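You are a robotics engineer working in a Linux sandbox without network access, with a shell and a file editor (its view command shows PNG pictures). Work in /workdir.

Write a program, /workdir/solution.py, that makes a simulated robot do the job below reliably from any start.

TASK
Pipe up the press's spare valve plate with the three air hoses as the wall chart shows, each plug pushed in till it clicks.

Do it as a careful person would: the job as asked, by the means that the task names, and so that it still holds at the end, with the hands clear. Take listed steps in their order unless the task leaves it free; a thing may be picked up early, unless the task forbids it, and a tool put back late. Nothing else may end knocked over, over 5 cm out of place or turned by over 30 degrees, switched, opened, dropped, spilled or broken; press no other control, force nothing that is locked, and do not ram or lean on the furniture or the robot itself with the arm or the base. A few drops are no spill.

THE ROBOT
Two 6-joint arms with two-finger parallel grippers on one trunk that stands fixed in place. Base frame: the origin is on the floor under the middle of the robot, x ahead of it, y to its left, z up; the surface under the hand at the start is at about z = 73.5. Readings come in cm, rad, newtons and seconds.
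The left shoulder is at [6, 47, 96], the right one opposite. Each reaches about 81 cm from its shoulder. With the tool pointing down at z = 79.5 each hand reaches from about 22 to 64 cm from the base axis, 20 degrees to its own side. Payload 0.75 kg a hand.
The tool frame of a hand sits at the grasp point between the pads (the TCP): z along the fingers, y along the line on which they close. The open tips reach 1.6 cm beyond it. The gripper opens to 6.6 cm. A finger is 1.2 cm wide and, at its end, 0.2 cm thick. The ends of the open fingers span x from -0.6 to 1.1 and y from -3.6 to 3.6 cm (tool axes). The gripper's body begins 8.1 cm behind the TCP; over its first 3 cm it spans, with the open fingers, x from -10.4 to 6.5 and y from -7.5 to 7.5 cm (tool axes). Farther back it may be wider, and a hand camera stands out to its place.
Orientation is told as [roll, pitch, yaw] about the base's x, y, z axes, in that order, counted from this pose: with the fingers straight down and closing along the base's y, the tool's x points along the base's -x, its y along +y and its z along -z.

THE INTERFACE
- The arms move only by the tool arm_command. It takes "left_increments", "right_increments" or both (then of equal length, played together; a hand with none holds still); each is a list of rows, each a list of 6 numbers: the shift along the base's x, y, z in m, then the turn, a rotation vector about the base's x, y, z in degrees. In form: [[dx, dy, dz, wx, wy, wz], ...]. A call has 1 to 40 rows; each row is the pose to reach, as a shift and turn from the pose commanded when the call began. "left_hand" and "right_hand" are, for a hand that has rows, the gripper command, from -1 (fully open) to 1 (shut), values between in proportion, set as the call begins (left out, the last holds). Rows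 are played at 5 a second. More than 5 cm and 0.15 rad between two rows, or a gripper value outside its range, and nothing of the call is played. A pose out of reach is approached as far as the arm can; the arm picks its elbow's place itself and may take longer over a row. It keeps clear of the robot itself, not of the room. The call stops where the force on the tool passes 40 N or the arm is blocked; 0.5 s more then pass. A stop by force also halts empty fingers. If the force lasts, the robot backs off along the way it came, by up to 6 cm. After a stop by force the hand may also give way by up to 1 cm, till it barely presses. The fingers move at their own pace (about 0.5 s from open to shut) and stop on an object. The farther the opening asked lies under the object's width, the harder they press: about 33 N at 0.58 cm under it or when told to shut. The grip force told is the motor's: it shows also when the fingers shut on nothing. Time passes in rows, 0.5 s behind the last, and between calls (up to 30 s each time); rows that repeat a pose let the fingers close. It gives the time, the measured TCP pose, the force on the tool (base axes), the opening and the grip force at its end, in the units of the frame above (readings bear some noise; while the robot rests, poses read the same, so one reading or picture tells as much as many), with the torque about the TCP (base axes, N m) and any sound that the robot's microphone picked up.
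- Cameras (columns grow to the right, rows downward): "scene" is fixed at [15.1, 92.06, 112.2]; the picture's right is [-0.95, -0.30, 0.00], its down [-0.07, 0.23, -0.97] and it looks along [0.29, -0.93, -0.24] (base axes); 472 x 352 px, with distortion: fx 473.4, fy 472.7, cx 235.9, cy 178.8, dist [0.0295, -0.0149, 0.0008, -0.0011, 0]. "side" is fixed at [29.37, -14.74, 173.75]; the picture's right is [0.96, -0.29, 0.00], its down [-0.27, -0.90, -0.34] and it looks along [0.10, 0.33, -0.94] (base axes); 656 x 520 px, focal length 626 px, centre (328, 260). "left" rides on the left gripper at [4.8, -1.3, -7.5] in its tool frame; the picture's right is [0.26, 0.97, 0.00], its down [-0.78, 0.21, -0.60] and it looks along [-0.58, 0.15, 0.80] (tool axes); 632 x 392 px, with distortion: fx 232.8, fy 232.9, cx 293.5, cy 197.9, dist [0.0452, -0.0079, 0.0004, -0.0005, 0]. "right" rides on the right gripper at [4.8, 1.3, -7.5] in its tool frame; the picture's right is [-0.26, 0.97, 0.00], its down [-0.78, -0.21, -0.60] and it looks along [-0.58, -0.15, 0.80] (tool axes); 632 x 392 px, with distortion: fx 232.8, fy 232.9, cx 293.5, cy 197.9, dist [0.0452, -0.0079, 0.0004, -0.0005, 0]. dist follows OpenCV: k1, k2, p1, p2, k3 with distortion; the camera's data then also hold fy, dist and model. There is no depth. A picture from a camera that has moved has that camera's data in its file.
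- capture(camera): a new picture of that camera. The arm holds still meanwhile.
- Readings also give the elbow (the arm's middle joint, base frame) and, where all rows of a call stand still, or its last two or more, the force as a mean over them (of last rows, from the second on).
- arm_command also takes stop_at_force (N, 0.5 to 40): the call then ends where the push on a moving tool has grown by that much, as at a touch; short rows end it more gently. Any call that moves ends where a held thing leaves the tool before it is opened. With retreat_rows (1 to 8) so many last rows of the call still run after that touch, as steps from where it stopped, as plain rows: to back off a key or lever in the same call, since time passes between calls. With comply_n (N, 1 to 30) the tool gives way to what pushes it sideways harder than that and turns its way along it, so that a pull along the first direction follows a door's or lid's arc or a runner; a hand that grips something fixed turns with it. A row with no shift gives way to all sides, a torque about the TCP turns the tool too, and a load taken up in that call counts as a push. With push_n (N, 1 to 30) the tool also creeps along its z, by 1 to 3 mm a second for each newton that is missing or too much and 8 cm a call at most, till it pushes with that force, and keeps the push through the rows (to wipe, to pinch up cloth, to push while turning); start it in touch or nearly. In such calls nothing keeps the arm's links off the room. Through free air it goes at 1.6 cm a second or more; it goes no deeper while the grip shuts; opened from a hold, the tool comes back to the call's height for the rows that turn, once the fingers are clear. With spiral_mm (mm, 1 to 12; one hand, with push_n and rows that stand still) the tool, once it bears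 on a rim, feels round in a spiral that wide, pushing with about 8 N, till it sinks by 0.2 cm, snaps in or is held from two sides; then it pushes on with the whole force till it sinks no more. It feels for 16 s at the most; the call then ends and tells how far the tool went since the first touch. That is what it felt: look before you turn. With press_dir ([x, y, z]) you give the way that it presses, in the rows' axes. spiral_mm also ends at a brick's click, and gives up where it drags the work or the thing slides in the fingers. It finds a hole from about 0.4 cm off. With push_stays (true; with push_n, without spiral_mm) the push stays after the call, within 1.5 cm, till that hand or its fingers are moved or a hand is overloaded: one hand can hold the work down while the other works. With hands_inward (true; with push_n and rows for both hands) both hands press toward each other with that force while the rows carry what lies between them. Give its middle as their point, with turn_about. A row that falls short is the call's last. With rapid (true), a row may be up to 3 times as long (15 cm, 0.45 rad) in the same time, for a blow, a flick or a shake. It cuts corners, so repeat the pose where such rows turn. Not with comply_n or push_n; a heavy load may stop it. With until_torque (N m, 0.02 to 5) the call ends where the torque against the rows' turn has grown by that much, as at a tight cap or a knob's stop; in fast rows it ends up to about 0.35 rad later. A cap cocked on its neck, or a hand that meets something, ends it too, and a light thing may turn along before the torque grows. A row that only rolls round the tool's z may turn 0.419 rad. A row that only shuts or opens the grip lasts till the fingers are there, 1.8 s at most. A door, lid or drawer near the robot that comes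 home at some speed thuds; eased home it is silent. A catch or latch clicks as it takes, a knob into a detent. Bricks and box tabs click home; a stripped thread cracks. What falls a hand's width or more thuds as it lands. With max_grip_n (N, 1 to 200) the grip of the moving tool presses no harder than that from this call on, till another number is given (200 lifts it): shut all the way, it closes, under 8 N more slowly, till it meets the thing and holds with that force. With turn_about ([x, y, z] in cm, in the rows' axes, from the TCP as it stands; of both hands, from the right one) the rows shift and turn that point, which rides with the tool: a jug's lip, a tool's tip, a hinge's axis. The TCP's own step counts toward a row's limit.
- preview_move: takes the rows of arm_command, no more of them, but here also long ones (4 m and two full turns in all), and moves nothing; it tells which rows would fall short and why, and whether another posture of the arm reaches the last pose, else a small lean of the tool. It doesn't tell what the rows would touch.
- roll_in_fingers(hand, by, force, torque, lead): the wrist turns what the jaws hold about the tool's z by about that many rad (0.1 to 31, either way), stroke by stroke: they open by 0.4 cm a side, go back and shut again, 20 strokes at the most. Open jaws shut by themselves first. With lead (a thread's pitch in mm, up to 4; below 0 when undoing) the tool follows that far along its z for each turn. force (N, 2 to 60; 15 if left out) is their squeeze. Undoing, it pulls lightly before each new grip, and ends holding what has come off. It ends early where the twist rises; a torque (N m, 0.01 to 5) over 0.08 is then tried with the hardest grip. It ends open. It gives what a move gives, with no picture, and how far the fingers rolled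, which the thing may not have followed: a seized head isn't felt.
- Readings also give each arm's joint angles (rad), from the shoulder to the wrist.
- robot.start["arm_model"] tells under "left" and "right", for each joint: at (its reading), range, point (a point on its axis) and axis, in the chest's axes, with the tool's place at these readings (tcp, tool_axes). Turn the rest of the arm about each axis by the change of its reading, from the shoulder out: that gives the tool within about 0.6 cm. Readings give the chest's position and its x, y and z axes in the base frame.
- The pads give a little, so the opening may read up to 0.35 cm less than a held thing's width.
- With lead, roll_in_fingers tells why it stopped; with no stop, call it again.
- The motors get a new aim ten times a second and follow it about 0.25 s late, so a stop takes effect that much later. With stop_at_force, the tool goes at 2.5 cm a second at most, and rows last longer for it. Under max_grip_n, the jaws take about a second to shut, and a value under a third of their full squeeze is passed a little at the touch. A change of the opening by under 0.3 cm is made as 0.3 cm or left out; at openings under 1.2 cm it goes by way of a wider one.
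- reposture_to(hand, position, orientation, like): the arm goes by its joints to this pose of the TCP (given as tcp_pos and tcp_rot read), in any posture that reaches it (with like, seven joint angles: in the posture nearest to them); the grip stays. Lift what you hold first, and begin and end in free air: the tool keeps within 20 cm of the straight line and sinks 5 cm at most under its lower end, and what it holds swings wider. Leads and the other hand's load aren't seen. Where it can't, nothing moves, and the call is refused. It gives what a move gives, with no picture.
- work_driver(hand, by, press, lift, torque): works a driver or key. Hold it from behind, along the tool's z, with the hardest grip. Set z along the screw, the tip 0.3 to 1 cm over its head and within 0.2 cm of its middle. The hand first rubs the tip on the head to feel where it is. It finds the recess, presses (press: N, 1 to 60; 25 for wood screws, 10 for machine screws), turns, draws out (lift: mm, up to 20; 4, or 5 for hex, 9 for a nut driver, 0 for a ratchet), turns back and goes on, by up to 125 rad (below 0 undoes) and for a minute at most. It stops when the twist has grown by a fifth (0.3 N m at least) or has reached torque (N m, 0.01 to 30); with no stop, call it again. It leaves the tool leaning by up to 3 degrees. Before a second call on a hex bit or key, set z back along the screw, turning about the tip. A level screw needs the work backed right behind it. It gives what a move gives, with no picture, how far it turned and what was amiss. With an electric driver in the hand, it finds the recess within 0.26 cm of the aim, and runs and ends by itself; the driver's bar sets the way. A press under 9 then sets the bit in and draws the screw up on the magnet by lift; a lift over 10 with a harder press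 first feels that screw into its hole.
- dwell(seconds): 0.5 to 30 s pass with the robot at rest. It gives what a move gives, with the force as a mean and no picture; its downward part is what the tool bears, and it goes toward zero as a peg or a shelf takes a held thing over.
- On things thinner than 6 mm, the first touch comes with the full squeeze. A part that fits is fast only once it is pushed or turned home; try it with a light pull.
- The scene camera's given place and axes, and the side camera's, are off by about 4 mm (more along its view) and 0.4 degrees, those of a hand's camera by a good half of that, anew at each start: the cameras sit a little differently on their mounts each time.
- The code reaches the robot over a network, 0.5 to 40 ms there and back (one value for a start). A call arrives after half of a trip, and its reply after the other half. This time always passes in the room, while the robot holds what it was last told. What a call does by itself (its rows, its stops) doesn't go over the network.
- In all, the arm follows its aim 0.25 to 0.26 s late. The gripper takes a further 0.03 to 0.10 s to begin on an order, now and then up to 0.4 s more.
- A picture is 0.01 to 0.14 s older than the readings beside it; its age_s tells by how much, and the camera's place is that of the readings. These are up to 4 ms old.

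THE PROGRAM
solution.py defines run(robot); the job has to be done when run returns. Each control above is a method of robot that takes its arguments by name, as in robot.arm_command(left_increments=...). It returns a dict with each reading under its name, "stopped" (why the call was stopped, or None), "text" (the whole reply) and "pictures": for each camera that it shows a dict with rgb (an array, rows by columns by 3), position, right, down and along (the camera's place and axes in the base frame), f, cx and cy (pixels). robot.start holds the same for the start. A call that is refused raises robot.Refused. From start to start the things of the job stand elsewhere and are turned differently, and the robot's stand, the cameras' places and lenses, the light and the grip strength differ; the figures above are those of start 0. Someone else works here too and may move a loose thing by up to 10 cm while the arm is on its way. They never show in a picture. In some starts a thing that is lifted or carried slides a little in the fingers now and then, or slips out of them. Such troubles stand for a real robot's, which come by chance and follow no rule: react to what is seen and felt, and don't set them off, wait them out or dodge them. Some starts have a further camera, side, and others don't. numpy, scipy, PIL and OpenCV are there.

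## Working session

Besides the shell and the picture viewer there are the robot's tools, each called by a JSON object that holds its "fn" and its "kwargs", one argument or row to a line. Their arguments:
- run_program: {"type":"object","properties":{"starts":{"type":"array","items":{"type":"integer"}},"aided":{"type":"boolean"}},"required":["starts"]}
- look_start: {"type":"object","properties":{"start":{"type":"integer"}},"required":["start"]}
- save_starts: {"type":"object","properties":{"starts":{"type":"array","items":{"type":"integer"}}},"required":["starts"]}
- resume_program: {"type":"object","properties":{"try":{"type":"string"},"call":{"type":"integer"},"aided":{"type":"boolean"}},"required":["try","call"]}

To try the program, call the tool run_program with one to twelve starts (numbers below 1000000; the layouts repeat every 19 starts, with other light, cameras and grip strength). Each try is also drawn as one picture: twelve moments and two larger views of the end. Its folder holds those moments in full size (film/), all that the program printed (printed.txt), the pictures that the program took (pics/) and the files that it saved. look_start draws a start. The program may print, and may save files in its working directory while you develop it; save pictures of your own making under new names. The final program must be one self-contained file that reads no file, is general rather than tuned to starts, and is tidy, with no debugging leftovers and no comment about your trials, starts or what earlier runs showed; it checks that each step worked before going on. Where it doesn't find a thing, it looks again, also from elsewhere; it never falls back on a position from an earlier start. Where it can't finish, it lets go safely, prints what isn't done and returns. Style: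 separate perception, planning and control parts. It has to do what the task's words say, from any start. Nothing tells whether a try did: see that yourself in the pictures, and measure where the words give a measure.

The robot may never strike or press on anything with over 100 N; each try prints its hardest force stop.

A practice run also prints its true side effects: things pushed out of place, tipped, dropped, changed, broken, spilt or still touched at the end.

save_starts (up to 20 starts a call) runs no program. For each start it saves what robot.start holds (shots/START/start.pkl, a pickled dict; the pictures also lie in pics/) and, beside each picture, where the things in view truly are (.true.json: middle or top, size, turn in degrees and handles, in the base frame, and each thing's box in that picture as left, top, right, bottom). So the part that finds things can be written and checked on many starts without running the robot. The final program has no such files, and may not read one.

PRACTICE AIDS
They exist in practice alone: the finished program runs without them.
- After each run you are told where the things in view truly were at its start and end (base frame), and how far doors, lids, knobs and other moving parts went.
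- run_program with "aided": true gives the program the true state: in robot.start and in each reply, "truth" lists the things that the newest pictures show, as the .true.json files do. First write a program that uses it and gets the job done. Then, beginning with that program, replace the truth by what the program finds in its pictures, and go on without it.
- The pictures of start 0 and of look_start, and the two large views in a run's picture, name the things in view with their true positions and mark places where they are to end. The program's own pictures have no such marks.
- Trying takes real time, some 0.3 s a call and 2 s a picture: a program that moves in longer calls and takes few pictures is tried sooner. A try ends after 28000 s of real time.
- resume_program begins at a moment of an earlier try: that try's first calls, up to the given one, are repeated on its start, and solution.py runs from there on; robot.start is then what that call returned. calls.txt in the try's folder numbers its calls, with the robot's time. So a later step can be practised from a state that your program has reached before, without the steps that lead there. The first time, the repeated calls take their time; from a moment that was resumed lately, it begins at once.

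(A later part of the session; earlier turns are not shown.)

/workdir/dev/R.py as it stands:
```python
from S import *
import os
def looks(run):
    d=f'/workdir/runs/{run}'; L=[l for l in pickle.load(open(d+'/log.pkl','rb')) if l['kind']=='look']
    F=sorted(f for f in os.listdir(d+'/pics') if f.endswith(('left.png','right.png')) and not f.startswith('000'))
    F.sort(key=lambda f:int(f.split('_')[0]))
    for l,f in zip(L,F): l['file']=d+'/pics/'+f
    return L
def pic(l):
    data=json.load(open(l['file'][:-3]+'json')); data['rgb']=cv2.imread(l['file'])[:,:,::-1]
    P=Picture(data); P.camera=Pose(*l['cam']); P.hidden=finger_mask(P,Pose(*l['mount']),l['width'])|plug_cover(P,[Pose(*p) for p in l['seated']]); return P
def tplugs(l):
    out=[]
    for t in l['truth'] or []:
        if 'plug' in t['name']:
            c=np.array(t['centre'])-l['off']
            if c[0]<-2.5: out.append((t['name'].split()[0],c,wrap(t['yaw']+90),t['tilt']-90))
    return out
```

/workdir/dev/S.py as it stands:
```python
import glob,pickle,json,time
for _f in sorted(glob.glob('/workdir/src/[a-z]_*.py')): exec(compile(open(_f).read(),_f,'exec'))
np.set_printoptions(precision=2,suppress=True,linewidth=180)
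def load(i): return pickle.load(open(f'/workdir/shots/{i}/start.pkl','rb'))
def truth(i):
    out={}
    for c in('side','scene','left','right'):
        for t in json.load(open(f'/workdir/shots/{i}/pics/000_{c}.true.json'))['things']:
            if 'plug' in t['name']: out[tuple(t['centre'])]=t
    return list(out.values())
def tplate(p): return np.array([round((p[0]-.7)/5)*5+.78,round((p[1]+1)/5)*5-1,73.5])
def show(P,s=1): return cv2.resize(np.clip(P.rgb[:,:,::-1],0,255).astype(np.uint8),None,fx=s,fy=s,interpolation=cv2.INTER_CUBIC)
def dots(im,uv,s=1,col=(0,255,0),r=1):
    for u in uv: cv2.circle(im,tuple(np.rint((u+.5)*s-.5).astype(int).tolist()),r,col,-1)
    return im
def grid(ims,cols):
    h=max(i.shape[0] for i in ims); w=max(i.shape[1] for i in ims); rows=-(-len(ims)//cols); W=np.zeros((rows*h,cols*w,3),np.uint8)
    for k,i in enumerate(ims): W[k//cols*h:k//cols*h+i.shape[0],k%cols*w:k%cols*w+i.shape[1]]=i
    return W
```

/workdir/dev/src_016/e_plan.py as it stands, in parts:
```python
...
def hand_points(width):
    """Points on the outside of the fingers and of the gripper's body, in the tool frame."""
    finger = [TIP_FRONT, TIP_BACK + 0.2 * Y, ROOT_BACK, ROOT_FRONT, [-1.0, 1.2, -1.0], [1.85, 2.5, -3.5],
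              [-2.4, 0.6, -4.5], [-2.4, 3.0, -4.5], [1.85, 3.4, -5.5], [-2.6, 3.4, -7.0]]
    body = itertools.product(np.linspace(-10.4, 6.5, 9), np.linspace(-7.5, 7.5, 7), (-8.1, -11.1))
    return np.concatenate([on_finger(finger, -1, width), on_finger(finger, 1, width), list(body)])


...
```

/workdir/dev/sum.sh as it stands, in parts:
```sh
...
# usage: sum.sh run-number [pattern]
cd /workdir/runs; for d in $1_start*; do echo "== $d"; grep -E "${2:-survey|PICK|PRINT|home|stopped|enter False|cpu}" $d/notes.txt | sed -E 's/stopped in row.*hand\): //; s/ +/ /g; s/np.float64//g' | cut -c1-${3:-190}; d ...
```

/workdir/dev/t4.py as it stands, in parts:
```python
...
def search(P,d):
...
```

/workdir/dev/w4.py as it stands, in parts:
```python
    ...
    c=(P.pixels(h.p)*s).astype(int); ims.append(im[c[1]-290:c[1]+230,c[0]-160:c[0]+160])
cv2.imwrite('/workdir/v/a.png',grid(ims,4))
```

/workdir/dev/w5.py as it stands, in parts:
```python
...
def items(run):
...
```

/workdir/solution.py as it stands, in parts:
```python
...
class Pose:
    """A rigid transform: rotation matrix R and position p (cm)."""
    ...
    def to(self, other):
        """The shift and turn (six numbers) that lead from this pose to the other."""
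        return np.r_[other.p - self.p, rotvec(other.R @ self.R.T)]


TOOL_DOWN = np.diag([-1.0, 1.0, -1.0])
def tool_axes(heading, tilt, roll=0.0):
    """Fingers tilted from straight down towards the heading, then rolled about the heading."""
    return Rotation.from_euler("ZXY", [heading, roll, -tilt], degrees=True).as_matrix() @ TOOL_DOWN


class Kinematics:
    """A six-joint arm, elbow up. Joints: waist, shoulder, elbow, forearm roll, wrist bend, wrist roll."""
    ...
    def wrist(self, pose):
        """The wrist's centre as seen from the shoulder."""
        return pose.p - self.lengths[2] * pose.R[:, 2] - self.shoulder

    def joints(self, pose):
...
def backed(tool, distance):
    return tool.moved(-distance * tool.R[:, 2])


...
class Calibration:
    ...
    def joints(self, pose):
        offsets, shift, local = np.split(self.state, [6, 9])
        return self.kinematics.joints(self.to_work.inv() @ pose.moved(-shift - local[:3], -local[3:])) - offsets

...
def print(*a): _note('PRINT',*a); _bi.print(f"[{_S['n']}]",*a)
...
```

View /workdir/runs/017_start49/film.png

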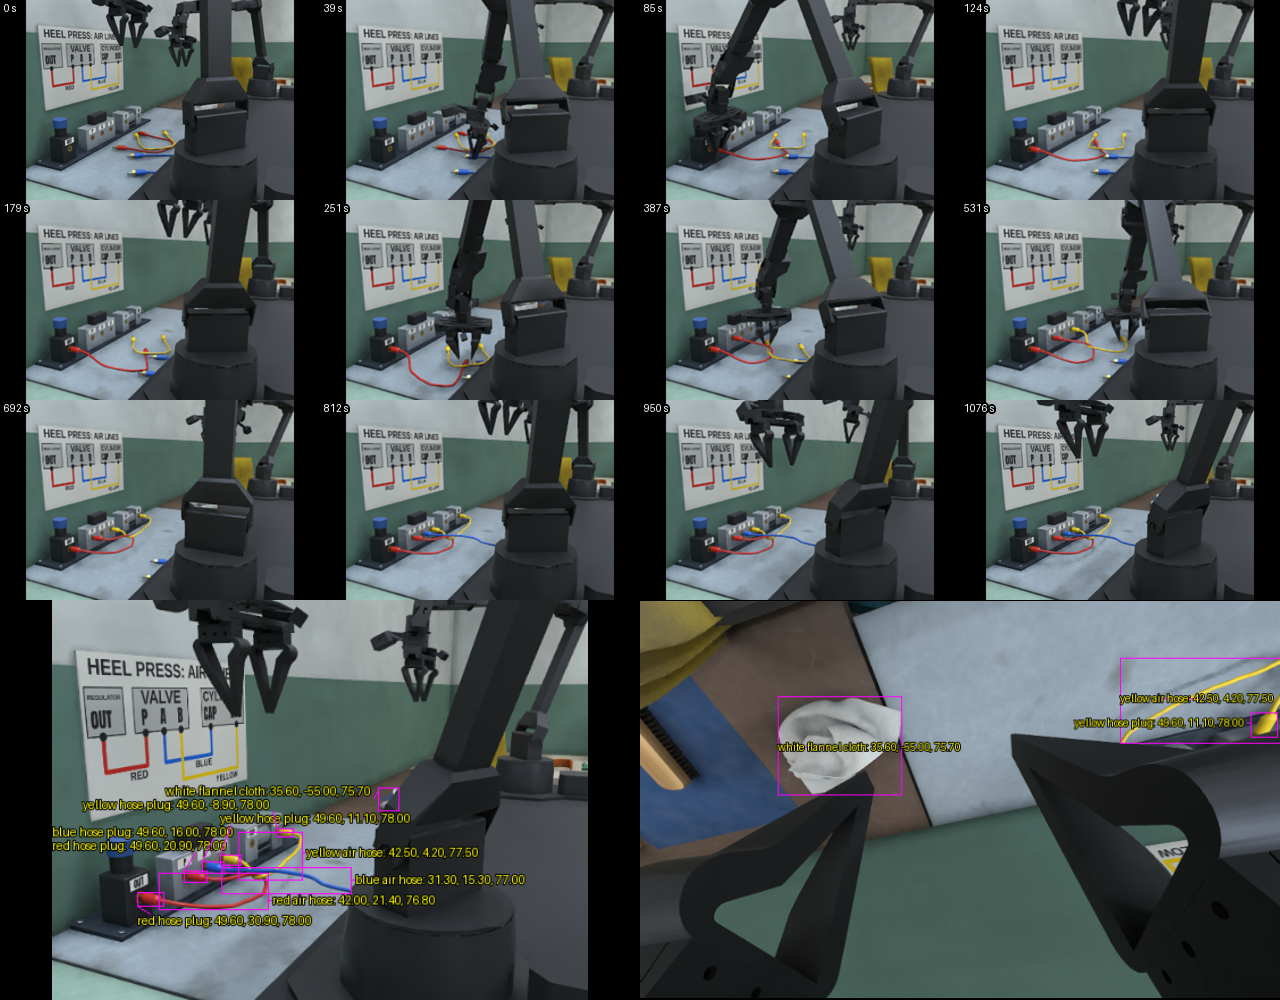

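```bash
cd /workdir/runs; f(){ awk -v a=$2 -v b=$3 '{n=substr($0,2,3)+0} n>=a&&n<=b' $1/notes.txt | sed -E 's/ +/ /g; s/stopped in row.*hand\): //' | cut -c1-190 | grep -v " press"; echo; }; f 017_start49 503 570;  f 017_start49 600 640; sed -n '505,516p' 017_start49/calls.txt | cut -c1-400; cd ../dev; cat > w11.py <<'E'
from R import *
import sys
L=looks(sys.argv[1]); ims=[]
for n in sys.argv[2:]:
    l=min(L,key=lambda l:abs(l['n']-int(n))); im=show(pic(l)); cv2.putText(im,f"{l['n']} {l['arm']}",(5,20),0,.7,(0,255,255),2); ims.append(im)
cv2.imwrite('/workdir/v/a.png',grid(ims,2))
E
python w11.py 017_start49 3 92 150 502 507 628
```

```text
[503] survey 2 B/OUT/P/ROD b(-25.6 21.2 0.7|14 -5|0.89) b(-23.2 11.8 0.7|19 -5|0.89)
[504] PICK blue [-23.17 11.82 0.74] 19 left tilt 30 skew 0 cost 1.5 -> CAP None
[506] sight [-23.24 11.96 0.71] 19 -4 sure 0.97 tcp [-28.19 10.6 11.06] crowd 0.00
[508] sight [-23.13 11.82 0.7 ] 20 -2 sure 0.97 tcp [-26.9 10.71 7.62] crowd 0.00
[510] sight [-23.13 11.82 0.71] 20 -2 sure 0.97 tcp [-26.88 10.75 7.57] crowd 0.00
[514] grip 0.0 tcp [-29.46 10.66 12.66] F [-0.11 -2.6 -5.2 ] w 0.0
[514] PRINT the fingers do not hold the blue plug alone
[514] PUT
[516] grip 2.8 tcp [-31.98 10.42 17.66] F [ 0.2 0.3 -5.9] w 2.8
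[521] survey 2 B/OUT/P/ROD b(-25.6 21.1 0.7|13 -5|0.94) b(-23.2 11.8 0.7|18 -5|0.88)
[522] PICK blue [-23.17 11.81 0.74] 19 left tilt 30 skew 0 cost 1.5 -> CAP None
[524] sight [-23.04 11.72 0.72] 20 -3 sure 0.96 tcp [-28.17 10.46 11.1 ] crowd 0.00
[526] sight [-23.1 11.78 0.71] 20 -3 sure 0.98 tcp [-26.67 10.51 7.47] crowd 0.00
[528] sight [-23.09 11.79 0.7 ] 20 -2 sure 0.97 tcp [-26.64 10.53 7.42] crowd 0.00
[532] grip 0.0 tcp [-29.21 10.07 12.31] F [-0.3 0. -6.8] w 0.0
[532] PRINT the fingers do not hold the blue plug alone
[532] PUT
[534] grip 2.8 tcp [-31.72 9.58 17.39] F [ 0.51 2. -4.7 ] w 2.8
[539] survey 2 B/OUT/P/ROD b(-25.6 21.2 0.7|14 -5|0.93) b(-23.2 11.8 0.7|18 -5|0.88)
[540] DRAG blue [-23.16 11.82 0.74] left tilt 0 skew 0 cost 3.3 [-27.35 10.28 0.75] 28 -> [-21.85 0.76 0.75] 97
[544] no plate fit
[546] no plate fit
[549] grip 0.0 tcp [-27.13 10.42 1.59] F [-0.2 0.6 -0.5] w 0.44
[553] grip 2.8 tcp [-21.92 1.2 2.17] F [-0.89 1.61 -0.3 ] w 2.84
[566] survey 6 B/OUT/P/ROD b(-20.0 3.0 0.7|35 -3|0.82)
[567] PICK blue [-20.05 2.97 0.74] 35 left tilt 20 skew 0 cost 0.0 -> A None
[569] sight [-20.09 2.88 0.72] 33 -4 sure 0.99 tcp [-23.18 1.22 11.6 ] crowd 0.00

[601] hold [-0.61 0.01 1.4 ] 16.4 plug [-1.82 7.01 4.46 -0.02 0.1 ] F [-14.3 6.7 1.4] w 1.36 true [-1.88 7. 4.5 9. 0. ] 92
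[604] hold [-0.6 0.01 1.38] 16.3 plug [-1.77 7.01 4.48 -0.02 -0.01] F [-11.1 2.4 1.9] w 1.36 true [-1.78 7. 4.5 11. -1. ] 93
[607] hold [-0.6 0.01 1.39] 16.3 plug [-1.72 7.01 4.47 -0.12 -0.07] F [-18.7 7.1 1.6] w 1.36 true [-1.78 7. 4.5 11. -1. ] 89
[610] hold [-0.6 0.01 1.39] 16.3 plug [-1.65 7. 4.47 0.07 -0.08] F [-18.1 4. 3.7] w 1.36 true [-1.68 7. 4.5 11. -1. ] 89
[613] hold [-0.61 0.01 1.4 ] 16.2 plug [-1.61 7.01 4.45 -0.34 0.01] F [-19.6 4.5 2.5] w 1.36 true [-1.68 7. 4.5 10. -1. ] 91
[616] hold [-0.61 0.01 1.4 ] 16.2 plug [-1.54 7.01 4.46 0.04 0.16] F [-25.5 8.7 3.9] w 1.36 true [-1.58 7. 4.5 8. 0. ] 91
[617] >> None snap
[619] hold [-0.6 0.01 1.38] 16.2 plug [-1.16 7.02 4.47 -0.54 0.34] F [-22.8 4.8 0.7] w 1.36 true [-1.18 7. 4.5 3. 0. ] 89
[622] hold [-0.58 0.01 1.37] 16.3 plug [-1.17 7.01 4.5 0.08 -0.22] F [-27.2 7.4 0.2] w 1.36 true [-1.18 7. 4.5 11. -1. ] 89
[622] home True
[624] grip 2.8 tcp [-1.99 7.06 5.66] F [-1.8 0.81 1.2 ] w 2.84
[637] survey 6 A/B/OUT/P/ROD 
[637] PRINT no loose plug shows that can be reached

505 652.6 s arm_command
506 652.6 s capture
507 654.0 s arm_command
508 654.0 s capture
509 654.9 s arm_command
510 654.9 s capture
511 655.8 s arm_command
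512 658.3 s arm_command
513 659.6 s arm_command
514 661.1 s arm_command
515 662.4 s arm_command
516 664.0 s arm_command
```

View /workdir/v/a.png

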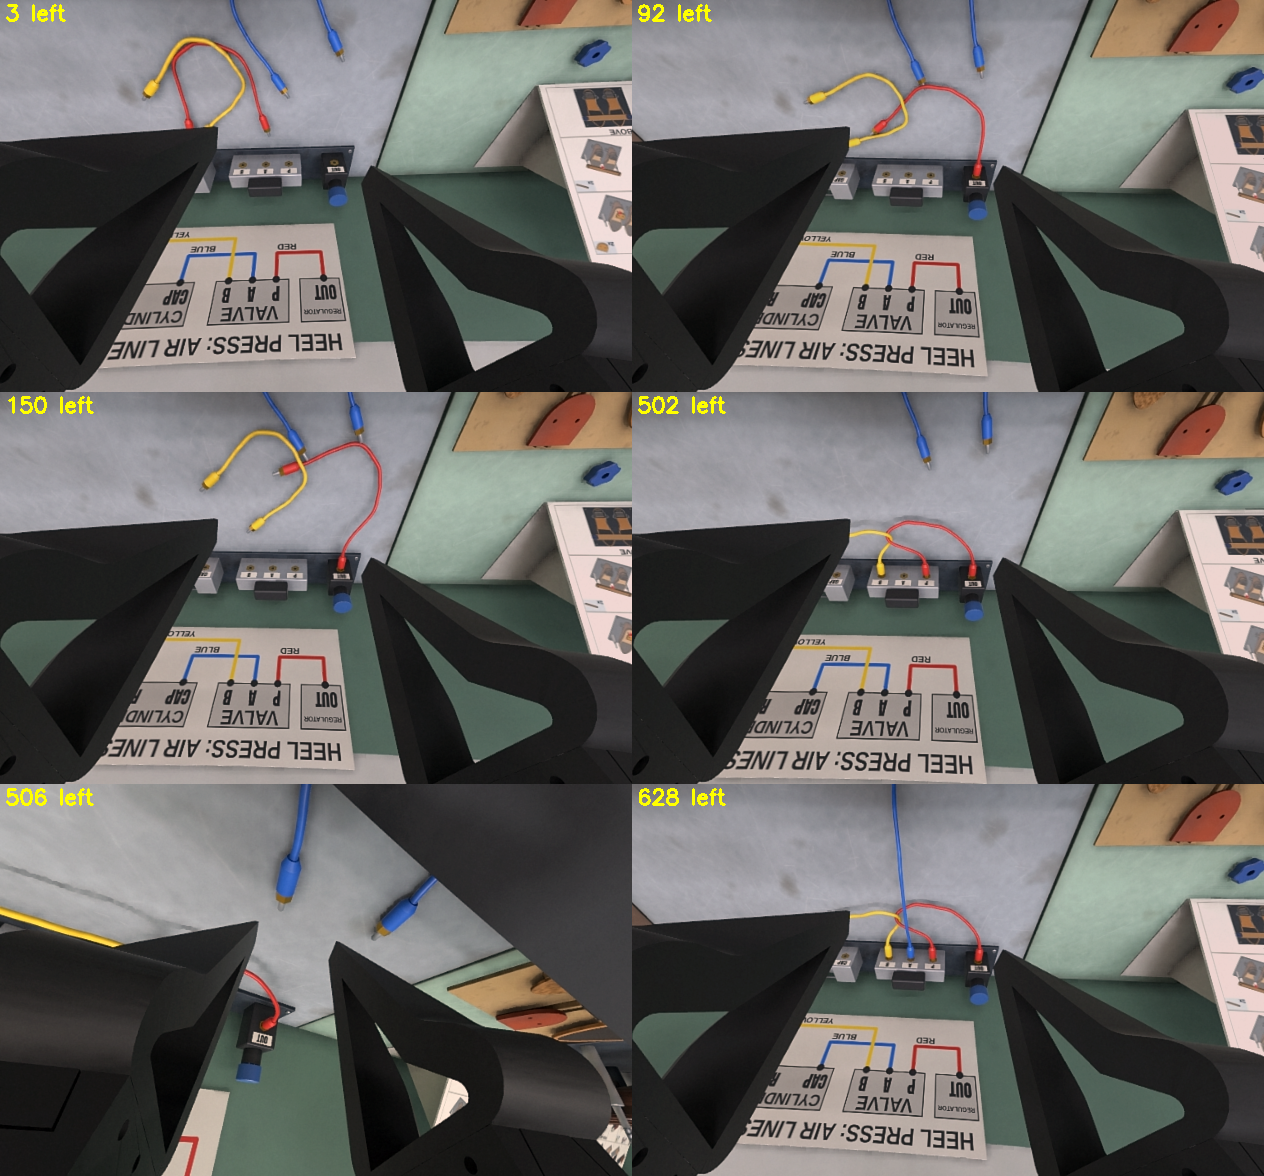

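```bash
cd /workdir/runs; for d in 013_* 016_* 017_*; do s=${d#*start}; echo "L$((s%19)) $d drag $(grep -c DRAG $d/notes.txt) shift $(grep PICK $d/notes.txt | grep -c array) setbacks $(grep PRINT $d/notes.txt | grep -vc 'All six')"; done | sort -V | awk '{printf "%s | ", $0; if(NR%2==0) print ""}'; echo; grep -E "survey|PICK|DRAG|PRINT|home|stopped|enter False|grip 0|no plate" 017_start51/notes.txt | sed -E 's/ +/ /g; s/np.float64//g' | cut -c1-230 | head -32; grep -E "PICK|PRINT|home|stopped|enter" 017_start35/notes.txt | sed -E 's/ +/ /g' | tail -12 | cut -c1-200; cat ../dev/lay.py
```

```text
L0 013_start19 drag 0 shift 2 setbacks 21 | L0 016_start38 drag 1 shift 1 setbacks 0 | 
L1 013_start20 drag 0 shift 1 setbacks 0 | L1 016_start39 drag 1 shift 0 setbacks 1 | 
L1 017_start39 drag 1 shift 0 setbacks 0 | L2 016_start40 drag 0 shift 2 setbacks 0 | 
L3 016_start41 drag 1 shift 0 setbacks 0 | L4 013_start23 drag 0 shift 2 setbacks 2 | 
L4 016_start42 drag 0 shift 3 setbacks 0 | L5 016_start43 drag 0 shift 2 setbacks 0 | 
L6 013_start25 drag 0 shift 4 setbacks 2 | L6 016_start44 drag 0 shift 3 setbacks 0 | 
L6 017_start44 drag 0 shift 3 setbacks 0 | L7 013_start26 drag 0 shift 1 setbacks 0 | 
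L7 016_start45 drag 0 shift 1 setbacks 0 | L7 017_start45 drag 0 shift 1 setbacks 0 | 
L8 016_start46 drag 0 shift 2 setbacks 0 | L9 013_start28 drag 0 shift 1 setbacks 0 | 
L9 017_start47 drag 0 shift 0 setbacks 0 | L10 013_start29 drag 0 shift 1 setbacks 0 | 
L10 017_start48 drag 1 shift 1 setbacks 0 | L11 013_start30 drag 0 shift 1 setbacks 2 | 
L11 017_start49 drag 5 shift 4 setbacks 23 | L12 013_start31 drag 0 shift 3 setbacks 7 | 
L12 017_start50 drag 0 shift 1 setbacks 0 | L13 013_start32 drag 0 shift 3 setbacks 2 | 
L13 017_start51 drag 3 shift 2 setbacks 2 | L14 013_start33 drag 0 shift 1 setbacks 2 | 
L14 017_start52 drag 0 shift 1 setbacks 0 | L15 013_start34 drag 0 shift 4 setbacks 4 | 
L15 017_start53 drag 0 shift 3 setbacks 0 | L16 016_start35 drag 0 shift 1 setbacks 0 | 
L16 017_start35 drag 0 shift 1 setbacks 1 | L16 017_start54 drag 0 shift 1 setbacks 0 | 
L17 016_start36 drag 0 shift 1 setbacks 0 | L18 016_start37 drag 0 shift 2 setbacks 0 | 

[ 12] survey 6 r(-9.8 9.0 0.7|-3 -5|0.72) r(-11.8 -1.9 0.7|-6 -5|0.63) b(-18.0 13.8 0.7|-18 -5|0.64) b(-14.0 24.0 0.7|-20 -4|0.57) y(-18.9 -20.2 0.7|-18 -3|0.89) y(-15.7 -9.5 0.7|-13 -5|0.78)
[ 13] PICK blue [-14. 24.03 0.74] -20 left tilt 0 skew 0 cost 0.2 -> A (array([-15. , 26. , 0.75]), 30)
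[ 22] grip 0.0 tcp [-14.42 24.21 1.47] F [-1.9 0.22 0.5 ] w 1.36
[ 43] survey 6 r(-9.8 8.9 0.7|-6 -4|0.71) r(-11.8 -1.9 0.7|-7 -5|0.62) b(-15.0 11.6 0.8|-2 -4|0.59) b(-15.2 25.3 0.7|11 -4|0.66) y(-18.9 -20.2 0.7|-18 -3|0.89) y(-15.7 -9.5 0.7|-13 -5|0.77)
[ 44] DRAG blue [-15. 11.61 0.76] left tilt 15 skew 180 cost 3.2 [-24.38 11.71 0.75] -5 -> [-29.08 13.42 0.75] -7
[ 46] no plate fit
[ 48] no plate fit
[ 50] no plate fit
[ 54] grip 0.0 tcp [-19.75 9.03 25.71] F [-0.2 0.6 -4.1] w 0.0
[ 57] PRINT the fingers do not hold the blue hose alone
[ 69] survey 6 r(-9.8 8.9 0.7|-7 -3|0.72) r(-11.8 -1.9 0.7|-6 -4|0.62) b(-15.2 25.3 0.7|10 -4|0.67) b(-15.0 11.6 0.8|-4 -4|0.59) y(-18.9 -20.2 0.7|-18 -3|0.88) y(-15.6 -9.5 0.7|-13 -5|0.79)
[ 70] DRAG blue [-14.99 11.56 0.76] left tilt 15 skew 180 cost 3.1 [-24.42 11.81 0.75] -4 -> [-29.11 13.52 0.75] -8
[ 72] no plate fit
[ 74] no plate fit
[ 76] no plate fit
[ 80] grip 0.0 tcp [-19.53 9.19 26.45] F [ 2.09 -0.92 -2.8 ] w 0.0
[ 83] PRINT the fingers do not hold the blue hose alone
[ 95] survey 6 r(-9.8 8.9 0.7|-6 -4|0.71) r(-11.8 -1.9 0.7|-6 -5|0.65) b(-15.2 25.3 0.7|12 -4|0.66) b(-30.7 16.1 0.8|-88 0|0.39) y(-18.9 -20.2 0.7|-18 -3|0.88) y(-15.7 -9.5 0.7|-14 -3|0.79)
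[ 96] PICK red [-9.76 8.95 0.72] -7 left tilt 15 skew 0 cost 0.4 -> OUT None
[105] grip 0.0 tcp [-10.82 8.9 1.66] F [-1.1 0.11 -0.3 ] w 1.36
[157] home True
[172] survey 6 OUT r(-11.4 3.4 0.8|-53 -1|0.72) b(-15.3 25.2 0.7|11 -4|0.65) b(-14.9 11.9 0.7|4 -4|0.48) y(-18.9 -20.2 0.7|-17 -3|0.87) y(-15.6 -9.5 0.7|-13 -4|0.77)
[173] DRAG blue [-14.87 11.88 0.73] left tilt 15 skew 180 cost 1.4 [-21.31 11.77 0.75] 5 -> [-26.31 11.77 0.75] 1
[175] no plate fit
[177] no plate fit
[179] no plate fit
[182] grip 0.0 tcp [-21.2 11.81 1.76] F [ 1.79 -1.01 0.6 ] w 0.48
[191] survey 2 OUT r(-12.0 4.3 0.7|-53 -4|0.67) b(-19.9 11.7 0.7|-4 0|0.79) b(-16.8 23.7 0.7|0 -1|0.56) y(-18.7 -20.2 0.7|-15 -3|0.88) y(-15.6 -9.6 0.7|-14 -3|0.84)
[192] PICK blue [-16.79 23.69 0.73] 1 left tilt 0 skew 0 cost 0.3 -> A (array([-19.5 , 24. , 0.75]), 30)
[201] grip 0.0 tcp [-17.29 23.41 1.47] F [ 1.4 -0.11 0.5 ] w 1.36
[214] survey 2 OUT r(-11.2 4.3 0.7|-50 -3|0.67) b(-19.7 23.8 0.7|19 -5|0.78) b(-19.4 10.5 0.7|9 -2|0.77) y(-18.7 -20.2 0.7|-15 -3|0.89) y(-15.6 -9.6 0.8|-15 -3|0.85)
[215] PICK red [-11.22 4.32 0.74] -50 left tilt 15 skew 0 cost 0.3 -> P None
[317] PICK yellow [-11.33 -16.17 0.75] -39 left tilt 30 skew 0 cost 0.9 -> B None
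[343] enter True plug [-2.3 1.99 4.43 0.29 1.43] F [-14.5 9.6 4.9] w 1.35 true [-2.08 2. 4.4 -1. 3. ]
[367] home True
[375] PICK yellow [-13.9 -16.41 0.74] -58 right tilt 20 skew 0 cost 1.6 -> ROD None
[403] enter False plug [ -2.61 -17.75 4.23 -0.51 2.1 ] F [-13.7 -1.1 4.3] w 1.26 true [ -2.58 -17.7 4.2 0. 1. ]
[421] enter False plug [ -2.58 -17.71 4.05 0.05 -0.23] F [-12.6 0.7 3.6] w 1.26 true [ -2.58 -17.7 4.03 0. -1. ]
[443] enter False plug [ -2.59 -18.05 4. -0.05 -0.37] F [-19.1 -4. 3.6] w 1.26 true [ -2.58 -18. 4. 0. -1. ]
[447] PRINT the yellow plug did not click into ROD
[459] PICK yellow [-10.79 -17.15 0.74] -49 right tilt 25 skew 0 cost 1.6 -> ROD None
[486] enter True plug [ -2.24 -17.97 4.45 -0.89 2.69] F [-9.3 -1.5 1.2] w 1.29 true [ -2.18 -18. 4.4 0. 2. ]
[510] home True
[539] PRINT All six plugs are home.
import json,glob,numpy as np,cv2
tiles=[]
for i in range(19):
    th={}
    for f in glob.glob(f'/workdir/shots/{i}/pics/*.true.json'):
        for t in json.load(open(f))['things']:
            th[(t['name'],tuple(t['centre']))]=t
    print(i,' | '.join(f"{t['name'][0]} {t['centre']} {t['yaw']:.0f} {t['tilt']}" for k,t in sorted(th.items()) if 'plug' in t['name']), set(t['name'] for t in th.values() if 'hose' not in t['name']) or '')
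```

```bash
cd /workdir; cat src/[a-z]_*.py > solution.py; cat >> solution.py <<'E'

import pickle
def run(robot):
    S=robot.start; out=[]; rng=np.random.default_rng(0)
    print({k:v for k,v in S['arm_model']['left'].items()})
    for k in range(900):
        name=('left','right')[k%2]; side=1 if name=='left' else -1
        K=Kinematics(S['arm_model'][name],np.array(S['chest position']))
        now=Pose(Rotation.from_euler("xyz", S[name+"_tcp_rot"]).as_matrix()@TOOL_DOWN,S[name+'_tcp_pos'])
        for _ in range(100):
            p=[rng.uniform(17,36),side*rng.uniform(-8,52),75.0]; h=rng.uniform(-90,90) if rng.random()<.75 else rng.uniform(90,270); t=rng.choice([0,15,20,25,30,35,45])
            goal=Pose(tool_axes(h,t),p); q=K.joints(goal); reach=np.linalg.norm(K.wrist(goal))
            if 20<reach<58.3 and .22<q[4]<2.1 and abs(q[3])<2.1 and abs(q[5])<2.8: break
        rows=[]
        for g in(Pose(tool_axes(0,0),[30,side*(25 if side>0 else 22),105]),backed(goal,12),backed(goal,6),backed(goal,3),goal):
            w=now.to(g); rows.append([*(w[:3]/100),*np.degrees(w[3:])])
        try: r=robot.preview_move(**{name+'_increments':np.array(rows).tolist()}); txt=r['text']
        except robot.Refused as e: txt='REF '+str(e); r={}
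        if k<3: print(list(r),txt[:400])
        out.append((name,p,h,t,q,txt))
    pickle.dump(out,open('prev.pkl','wb'))
E
```

```text
(no output)
```

{"fn": "run_program", "kwargs": {
  "starts": [11],
  "aided": true
}}

```text
start 11: the program ran to its end; ended at 16 s after 900 calls; force stops 0; side effects: none; picture: runs/018_start11/film.png
truly, at the start (base frame, cm): red air hose middle [34.3, 8.4, 73.9]; red hose plug middle [43.7, 16.5, 74.2], turned -77.0 degrees; red hose plug middle [44.2, 1.0, 74.2], turned -100.0 degrees; blue air hose middle [24.5, 19.6, 73.9]; blue hose plug middle [30.0, 29.5, 74.2], turned -58.0 degrees; blue hose plug middle [35.8, 20.2, 74.2], turned -58.0 degrees; yellow air hose middle [34.4, 7.6, 74.1]; yellow hose plug middle [45.0, 3.4, 74.2], turned -140.0 degrees; yellow hose plug middle [36.3, -3.3, 74.2], turned -140.0 degrees
truly, at the end (base frame, cm): red air hose middle [34.3, 8.4, 73.9]; red hose plug middle [43.7, 16.5, 74.2], turned -77.0 degrees; red hose plug middle [44.2, 1.0, 74.2], turned -100.0 degrees; blue air hose middle [24.5, 19.6, 73.9]; blue hose plug middle [30.0, 29.5, 74.2], turned -58.0 degrees; blue hose plug middle [35.8, 20.2, 74.2], turned -58.0 degrees; yellow air hose middle [34.4, 7.6, 74.1]; yellow hose plug middle [45.0, 3.4, 74.2], turned -140.0 degrees; yellow hose plug middle [36.3, -3.3, 74.2], turned -140.0 degrees
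{'at': [0.86097, 0.04328, 0.0, 1.28945, -0.00035, 1.81881, 0.85975], 'range': [[-3.05433, 3.05433], [-1.81514, 1.22173], [0.0, 0.0], [0.03491, 3.10669], [-3.05433, 3.05433], [-1.8326, 2.19911], [-3.05433, 3.05433]], 'point': [[6.0, 47.0, -4.8], [6.0, 47.0, 0.0], [6.0, 47.0, 0.0], [10.72, 41.5, 29.71], [23.39, 26.76, 34.43], [29.72, 19.39, 36.79], [29.66, 19.47, 26.32]], 'axis': [[0.0, 0.0, -1.0], [0.7585, 0.6517, 0.0], [0.0, 0.0, 0.0], [0.7585, 0.6517, 0.0], [-0.6333, 0.7371, -0.2359], [0.7584, 0.6518, 0.0003], [0.0062, -0.0077, 1.0]], 'slides': [False, False, False, False, False, False, False], 'tcp': [29.61, 19.54, 16.82], 'tool_axes': [[-1.0, 0.0003, 0.0054], [0.0004, 1.0, 0.0077], [-0.0054, 0.0077, -1.0]]}
['stopped', 'text', 'every row is in reach', 'truth', 'pictures'] every row is in reach
['stopped', 'text', 'every row is in reach', 'truth', 'pictures'] every row is in reach
['stopped', 'text', 'every row is in reach', 'truth', 'pictures'] every row is in reach
```

```bash
cd /workdir/dev; cat > w12.py <<'E'
from S import *
import re
D=pickle.load(open('/workdir/runs/018_start11/prev.pkl','rb'))
C=Counter(re.sub(r'[-\d.]+','#',d[5])[:230] for d in D)
for k,v in C.most_common(12): print(v,k)
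for d in [d for d in D if 'every row' not in d[5]][:6]: print(d[0],np.round(d[1],1),round(d[2]),d[3],d[4],d[5][:420])
E
python w12.py
```

```text
522 every row is in reach
89 right hand would fall short: row #, #, # (row #: the arm would meet the robot's body; short by # cm and # rad; no clear posture reaches the last pose from here)
56 left hand would fall short: row #, #, # (row #: the arm would meet the robot's body; short by # cm and # rad; no clear posture reaches the last pose from here)
31 left hand would fall short: row #, #, # (row #: the arm would meet the robot's body; short by # cm and # rad; no clear posture reaches the last pose from here; it does with the tool turned by [#, #, #] rad about the base axes)
30 right hand would fall short: row #, #, # (row #: the arm would meet the robot's body; short by # cm and # rad; no clear posture reaches the last pose from here; it does with the tool turned by [#, #, #] rad about the base axes)
20 right hand would fall short: row #, # (row #: the arm would meet the robot's body; short by # cm and # rad; no clear posture reaches the last pose from here; it does with the tool turned by [#, #, #] rad about the base axes)
18 left hand would fall short: row #, # (row #: the arm would meet the robot's body; short by # cm and # rad; no clear posture reaches the last pose from here; it does with the tool turned by [#, #, #] rad about the base axes)
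16 left hand would fall short: row #, #, #, # (row #: the arm would meet the robot's body; short by # cm and # rad; no clear posture reaches the last pose from here)
15 right hand would fall short: row #, #, #, # (row #: the arm would meet the robot's body; short by # cm and # rad; no clear posture reaches the last pose from here)
10 left hand would fall short: row # (row #: the arm would meet the robot's body; short by # cm and # rad; no clear posture reaches the last pose from here; it does with the tool turned by [#, #, #] rad about the base axes)
9 left hand would fall short: row #, #, #, # (row #: joint # at its end (# is at the shoulder); short by # cm and # rad; another posture of the arm reaches the last pose)
8 right hand would fall short: row #, #, #, # (row #: joint # at its end (# is at the shoulder); short by # cm and # rad; another posture of the arm reaches the last pose)
right [ 22.7 -17.4  75. ] -68 0 [1.06 0.64 1.95 0.   0.55 2.24] right hand would fall short: row 3, 4, 5 (row 3: the arm would meet the robot's body; short by 0.5 cm and 0.0 rad; no clear posture reaches the last pose from here; it does with the tool turned by [-0.192, 0.489, 0.0] rad about the base axes)
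right [ 23.1 -27.7  75. ] -20 30 [ 1.24  0.59  2.32 -1.18  0.57  2.7 ] right hand would fall short: row 3, 4, 5 (row 3: the arm would meet the robot's body; short by 5.4 cm and 0.0 rad; no clear posture reaches the last pose from here)
left [23.4  1.  75. ] 53 30 [-1.36  1.22  0.84  0.39  1.45 -2.41] left hand would fall short: row 3, 4, 5 (row 3: the arm would meet the robot's body; short by 5.6 cm and 0.0 rad; no clear posture reaches the last pose from here; it does with the tool turned by [-0.105, 0.471, 0.192] rad about the base axes)
right [ 18.  -16.3  75. ] -74 15 [ 1.28  0.72  1.82 -0.19  0.83  2.71] right hand would fall short: row 3, 4, 5 (row 3: the arm would meet the robot's body; short by 4.0 cm and 0.0 rad; no clear posture reaches the last pose from here)
left [33.4 -4.4 75. ] -13 0 [-1.08  1.32  0.55  0.    1.27 -0.86] left hand would fall short: row 2 (row 2: the arm would meet the other arm; short by 2.2 cm and 0.017 rad; another posture of the arm reaches the last pose)
right [ 20.2 -15.7  75. ] 191 35 [ 0.92  0.89  1.6   0.43  1.17 -2.69] right hand would fall short: row 2, 3, 4, 5 (row 2: joint 6 at its end (1 is at the shoulder); short by 5.2 cm and 0.716 rad; another posture of the arm reaches the last pose)
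```

```bash
cd /workdir/dev; cat > w13.py <<'E'
from S import *
import re
from scipy.optimize import differential_evolution
D=[d for d in pickle.load(open('/workdir/runs/018_start11/prev.pkl','rb')) if 'every row' in d[5] or "robot's body" in d[5]]
T=[];Yv=[];info=[]
for d in D:
    rows=[] if 'every' in d[5] else [int(v) for v in re.search(r'row ([\d, ]+) \(',d[5]).group(1).split(',')]
    g=Pose(tool_axes(d[2],d[3]),d[1])
    for r,b in((2,12),(3,6),(4,3),(5,0)):
        T.append(backed(g,b)); Yv.append(r in rows); info.append((d[0],b,d[2],d[3]))
Yv=np.array(Yv); print(len(Yv),Yv.mean())
R_=np.array([t.R for t in T]); p=np.array([t.p for t in T])
def pts(L): return np.einsum('nij,kj->nki',R_,np.array(L,float))+p[:,None]
def gap(v):
    x0,z0,xa,ya,za,xb,zb,rb=v
    P=pts([[xa,ya,za],[xa,-ya,za],[-6,ya,za],[-6,-ya,za]]); g=np.maximum(P[...,0]-x0,P[...,2]-z0).min(1)
    P=pts([[xb,0,zb]]); return np.minimum(g,np.maximum(P[...,0]-x0-rb,P[...,2]-z0-rb).min(1))
r=differential_evolution(lambda v:np.mean(np.log1p(np.exp(np.clip(np.where(Yv,1,-1)*gap(v)*2,-30,30)))),[(10,25),(75,110),(0,10),(0,10),(-14,-4),(-3,8),(-25,-5),(0,8)],seed=1,maxiter=150,tol=1e-3)
g=gap(r.x); print(r.x,r.fun,'errors',((g<0)!=Yv).sum(),'missed',np.sort(g[Yv])[-10:],'false',np.sort(g[~Yv])[:10])
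# the present hand model against a box
H=hand_points(3.3)[20:]; P=pts(H)
for z0 in(88,90,92,94,96,100,110):
    m=np.where(P[...,2]<z0,P[...,0],99).min(1); print(z0,'blocked: max',np.percentile(m[Yv],[50,95,99,100]),'free: min',np.percentile(m[~Yv],[0,1,5,20]))
for i in np.argsort(-g*Yv)[:8]: print(info[i],p[i],g[i])
E
python w13.py
```

```text
3424 0.27511682242990654
[ 17.24  85.81   2.27   4.48  -4.    -1.93 -13.56   6.65] 0.07864812537960625 errors 105 missed [0.99 0.99 0.99 0.99 1.2  1.23 1.37 1.46 1.47 1.49] false [-2.55 -2.19 -1.54 -1.33 -1.18 -1.11 -1.1  -1.1  -1.1  -1.1 ]
88 blocked: max [ 9.58 17.33 99.   99.  ] free: min [-0.29  8.2  13.88 18.13]
90 blocked: max [ 9.37 15.33 17.4  20.95] free: min [-0.35  4.06 12.4  16.98]
92 blocked: max [ 9.37 15.19 17.4  20.95] free: min [-1.96  2.46  9.02 15.77]
94 blocked: max [ 9.37 15.19 17.4  20.95] free: min [-1.96  1.7   8.   15.33]
96 blocked: max [ 9.37 15.19 17.4  20.95] free: min [-1.96  1.7   7.68 14.79]
100 blocked: max [ 9.37 15.19 17.4  20.95] free: min [-1.96  1.7   7.68 14.67]
110 blocked: max [ 9.37 15.19 17.4  20.95] free: min [-1.96  1.7   7.68 14.67]
('right', 0, 67.09371615476098, np.int64(0)) [ 24.63 -34.14  75.  ] 1.4932279627232639
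('left', 0, 1.4574053115762524, np.int64(45)) [33.58  8.72 75.  ] 1.473660179932093
('left', 0, -85.69942031222327, np.int64(20)) [25.56  5.45 75.  ] 1.4607119931879176
('left', 0, 75.09487461791593, np.int64(30)) [26.57 17.89 75.  ] 1.370551109151549
('left', 0, 57.55909160942997, np.int64(15)) [26.    0.35 75.  ] 1.2321697176728392
('left', 0, -84.63384714935025, np.int64(30)) [25.56 -6.04 75.  ] 1.195316867458633
('left', 12, 12.274616572672798, np.int64(35)) [13.08  7.39 84.83] 0.994355828479172
('left', 12, -35.01915400961165, np.int64(35)) [11.48  8.49 84.83] 0.994355828479172
```

```bash
cd /workdir/dev; cat >> w13.py <<'E'
print('---')
def gap(v,x0=None):
    x0,z0,xa,ya,za,xb,zb,xc,zc=v
    P=pts([[xa,ya,za],[xa,-ya,za],[-xa,ya,za],[-xa,-ya,za]]+[[xb*np.cos(a),xb*np.sin(a),z] for a in np.arange(8)*np.pi/4 for z in np.linspace(zb,-10,4)]+[[xc,0,zc]])
    return np.maximum(P[...,0]-x0,P[...,2]-z0).min(1)
for seed in(1,2):
    r=differential_evolution(lambda v:np.mean(np.log1p(np.exp(np.clip(np.where(Yv,1,-1)*gap(v)*3,-30,30)))),[(14,22),(78,92),(0,6),(4,10),(-14,-4),(1,7),(-28,-10),(2,10),(-14,-2)],seed=seed,maxiter=70,tol=1e-2,popsize=10)
    g=gap(r.x); print(r.x,r.fun,'errors',((g<0)!=Yv).sum(),'missed',np.sort(g[Yv])[-10:],'false',np.sort(g[~Yv])[:10])
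E
sed -i 's/maxiter=150/maxiter=2/' w13.py; time python w13.py | sed -n '/---/,$p'
```

```text
---
[ 19.6   86.82   0.     4.73  -4.     3.29 -20.97   3.36 -10.88] 0.056526921506736466 errors 73 missed [0.95 1.06 1.13 1.29 1.29 1.29 1.29 1.33 1.38 1.88] false [-1.14 -0.99 -0.65 -0.62 -0.59 -0.59 -0.58 -0.56 -0.5  -0.5 ]
[ 19.61  86.82   0.     4.72  -4.     3.29 -20.96   3.18 -11.34] 0.05660793919604546 errors 74 missed [0.95 1.06 1.14 1.29 1.29 1.29 1.29 1.32 1.37 1.88] false [-1.14 -0.99 -0.65 -0.62 -0.59 -0.59 -0.59 -0.56 -0.5  -0.5 ]
real	2m9.409s
user	2m14.407s
sys	0m0.064s
```

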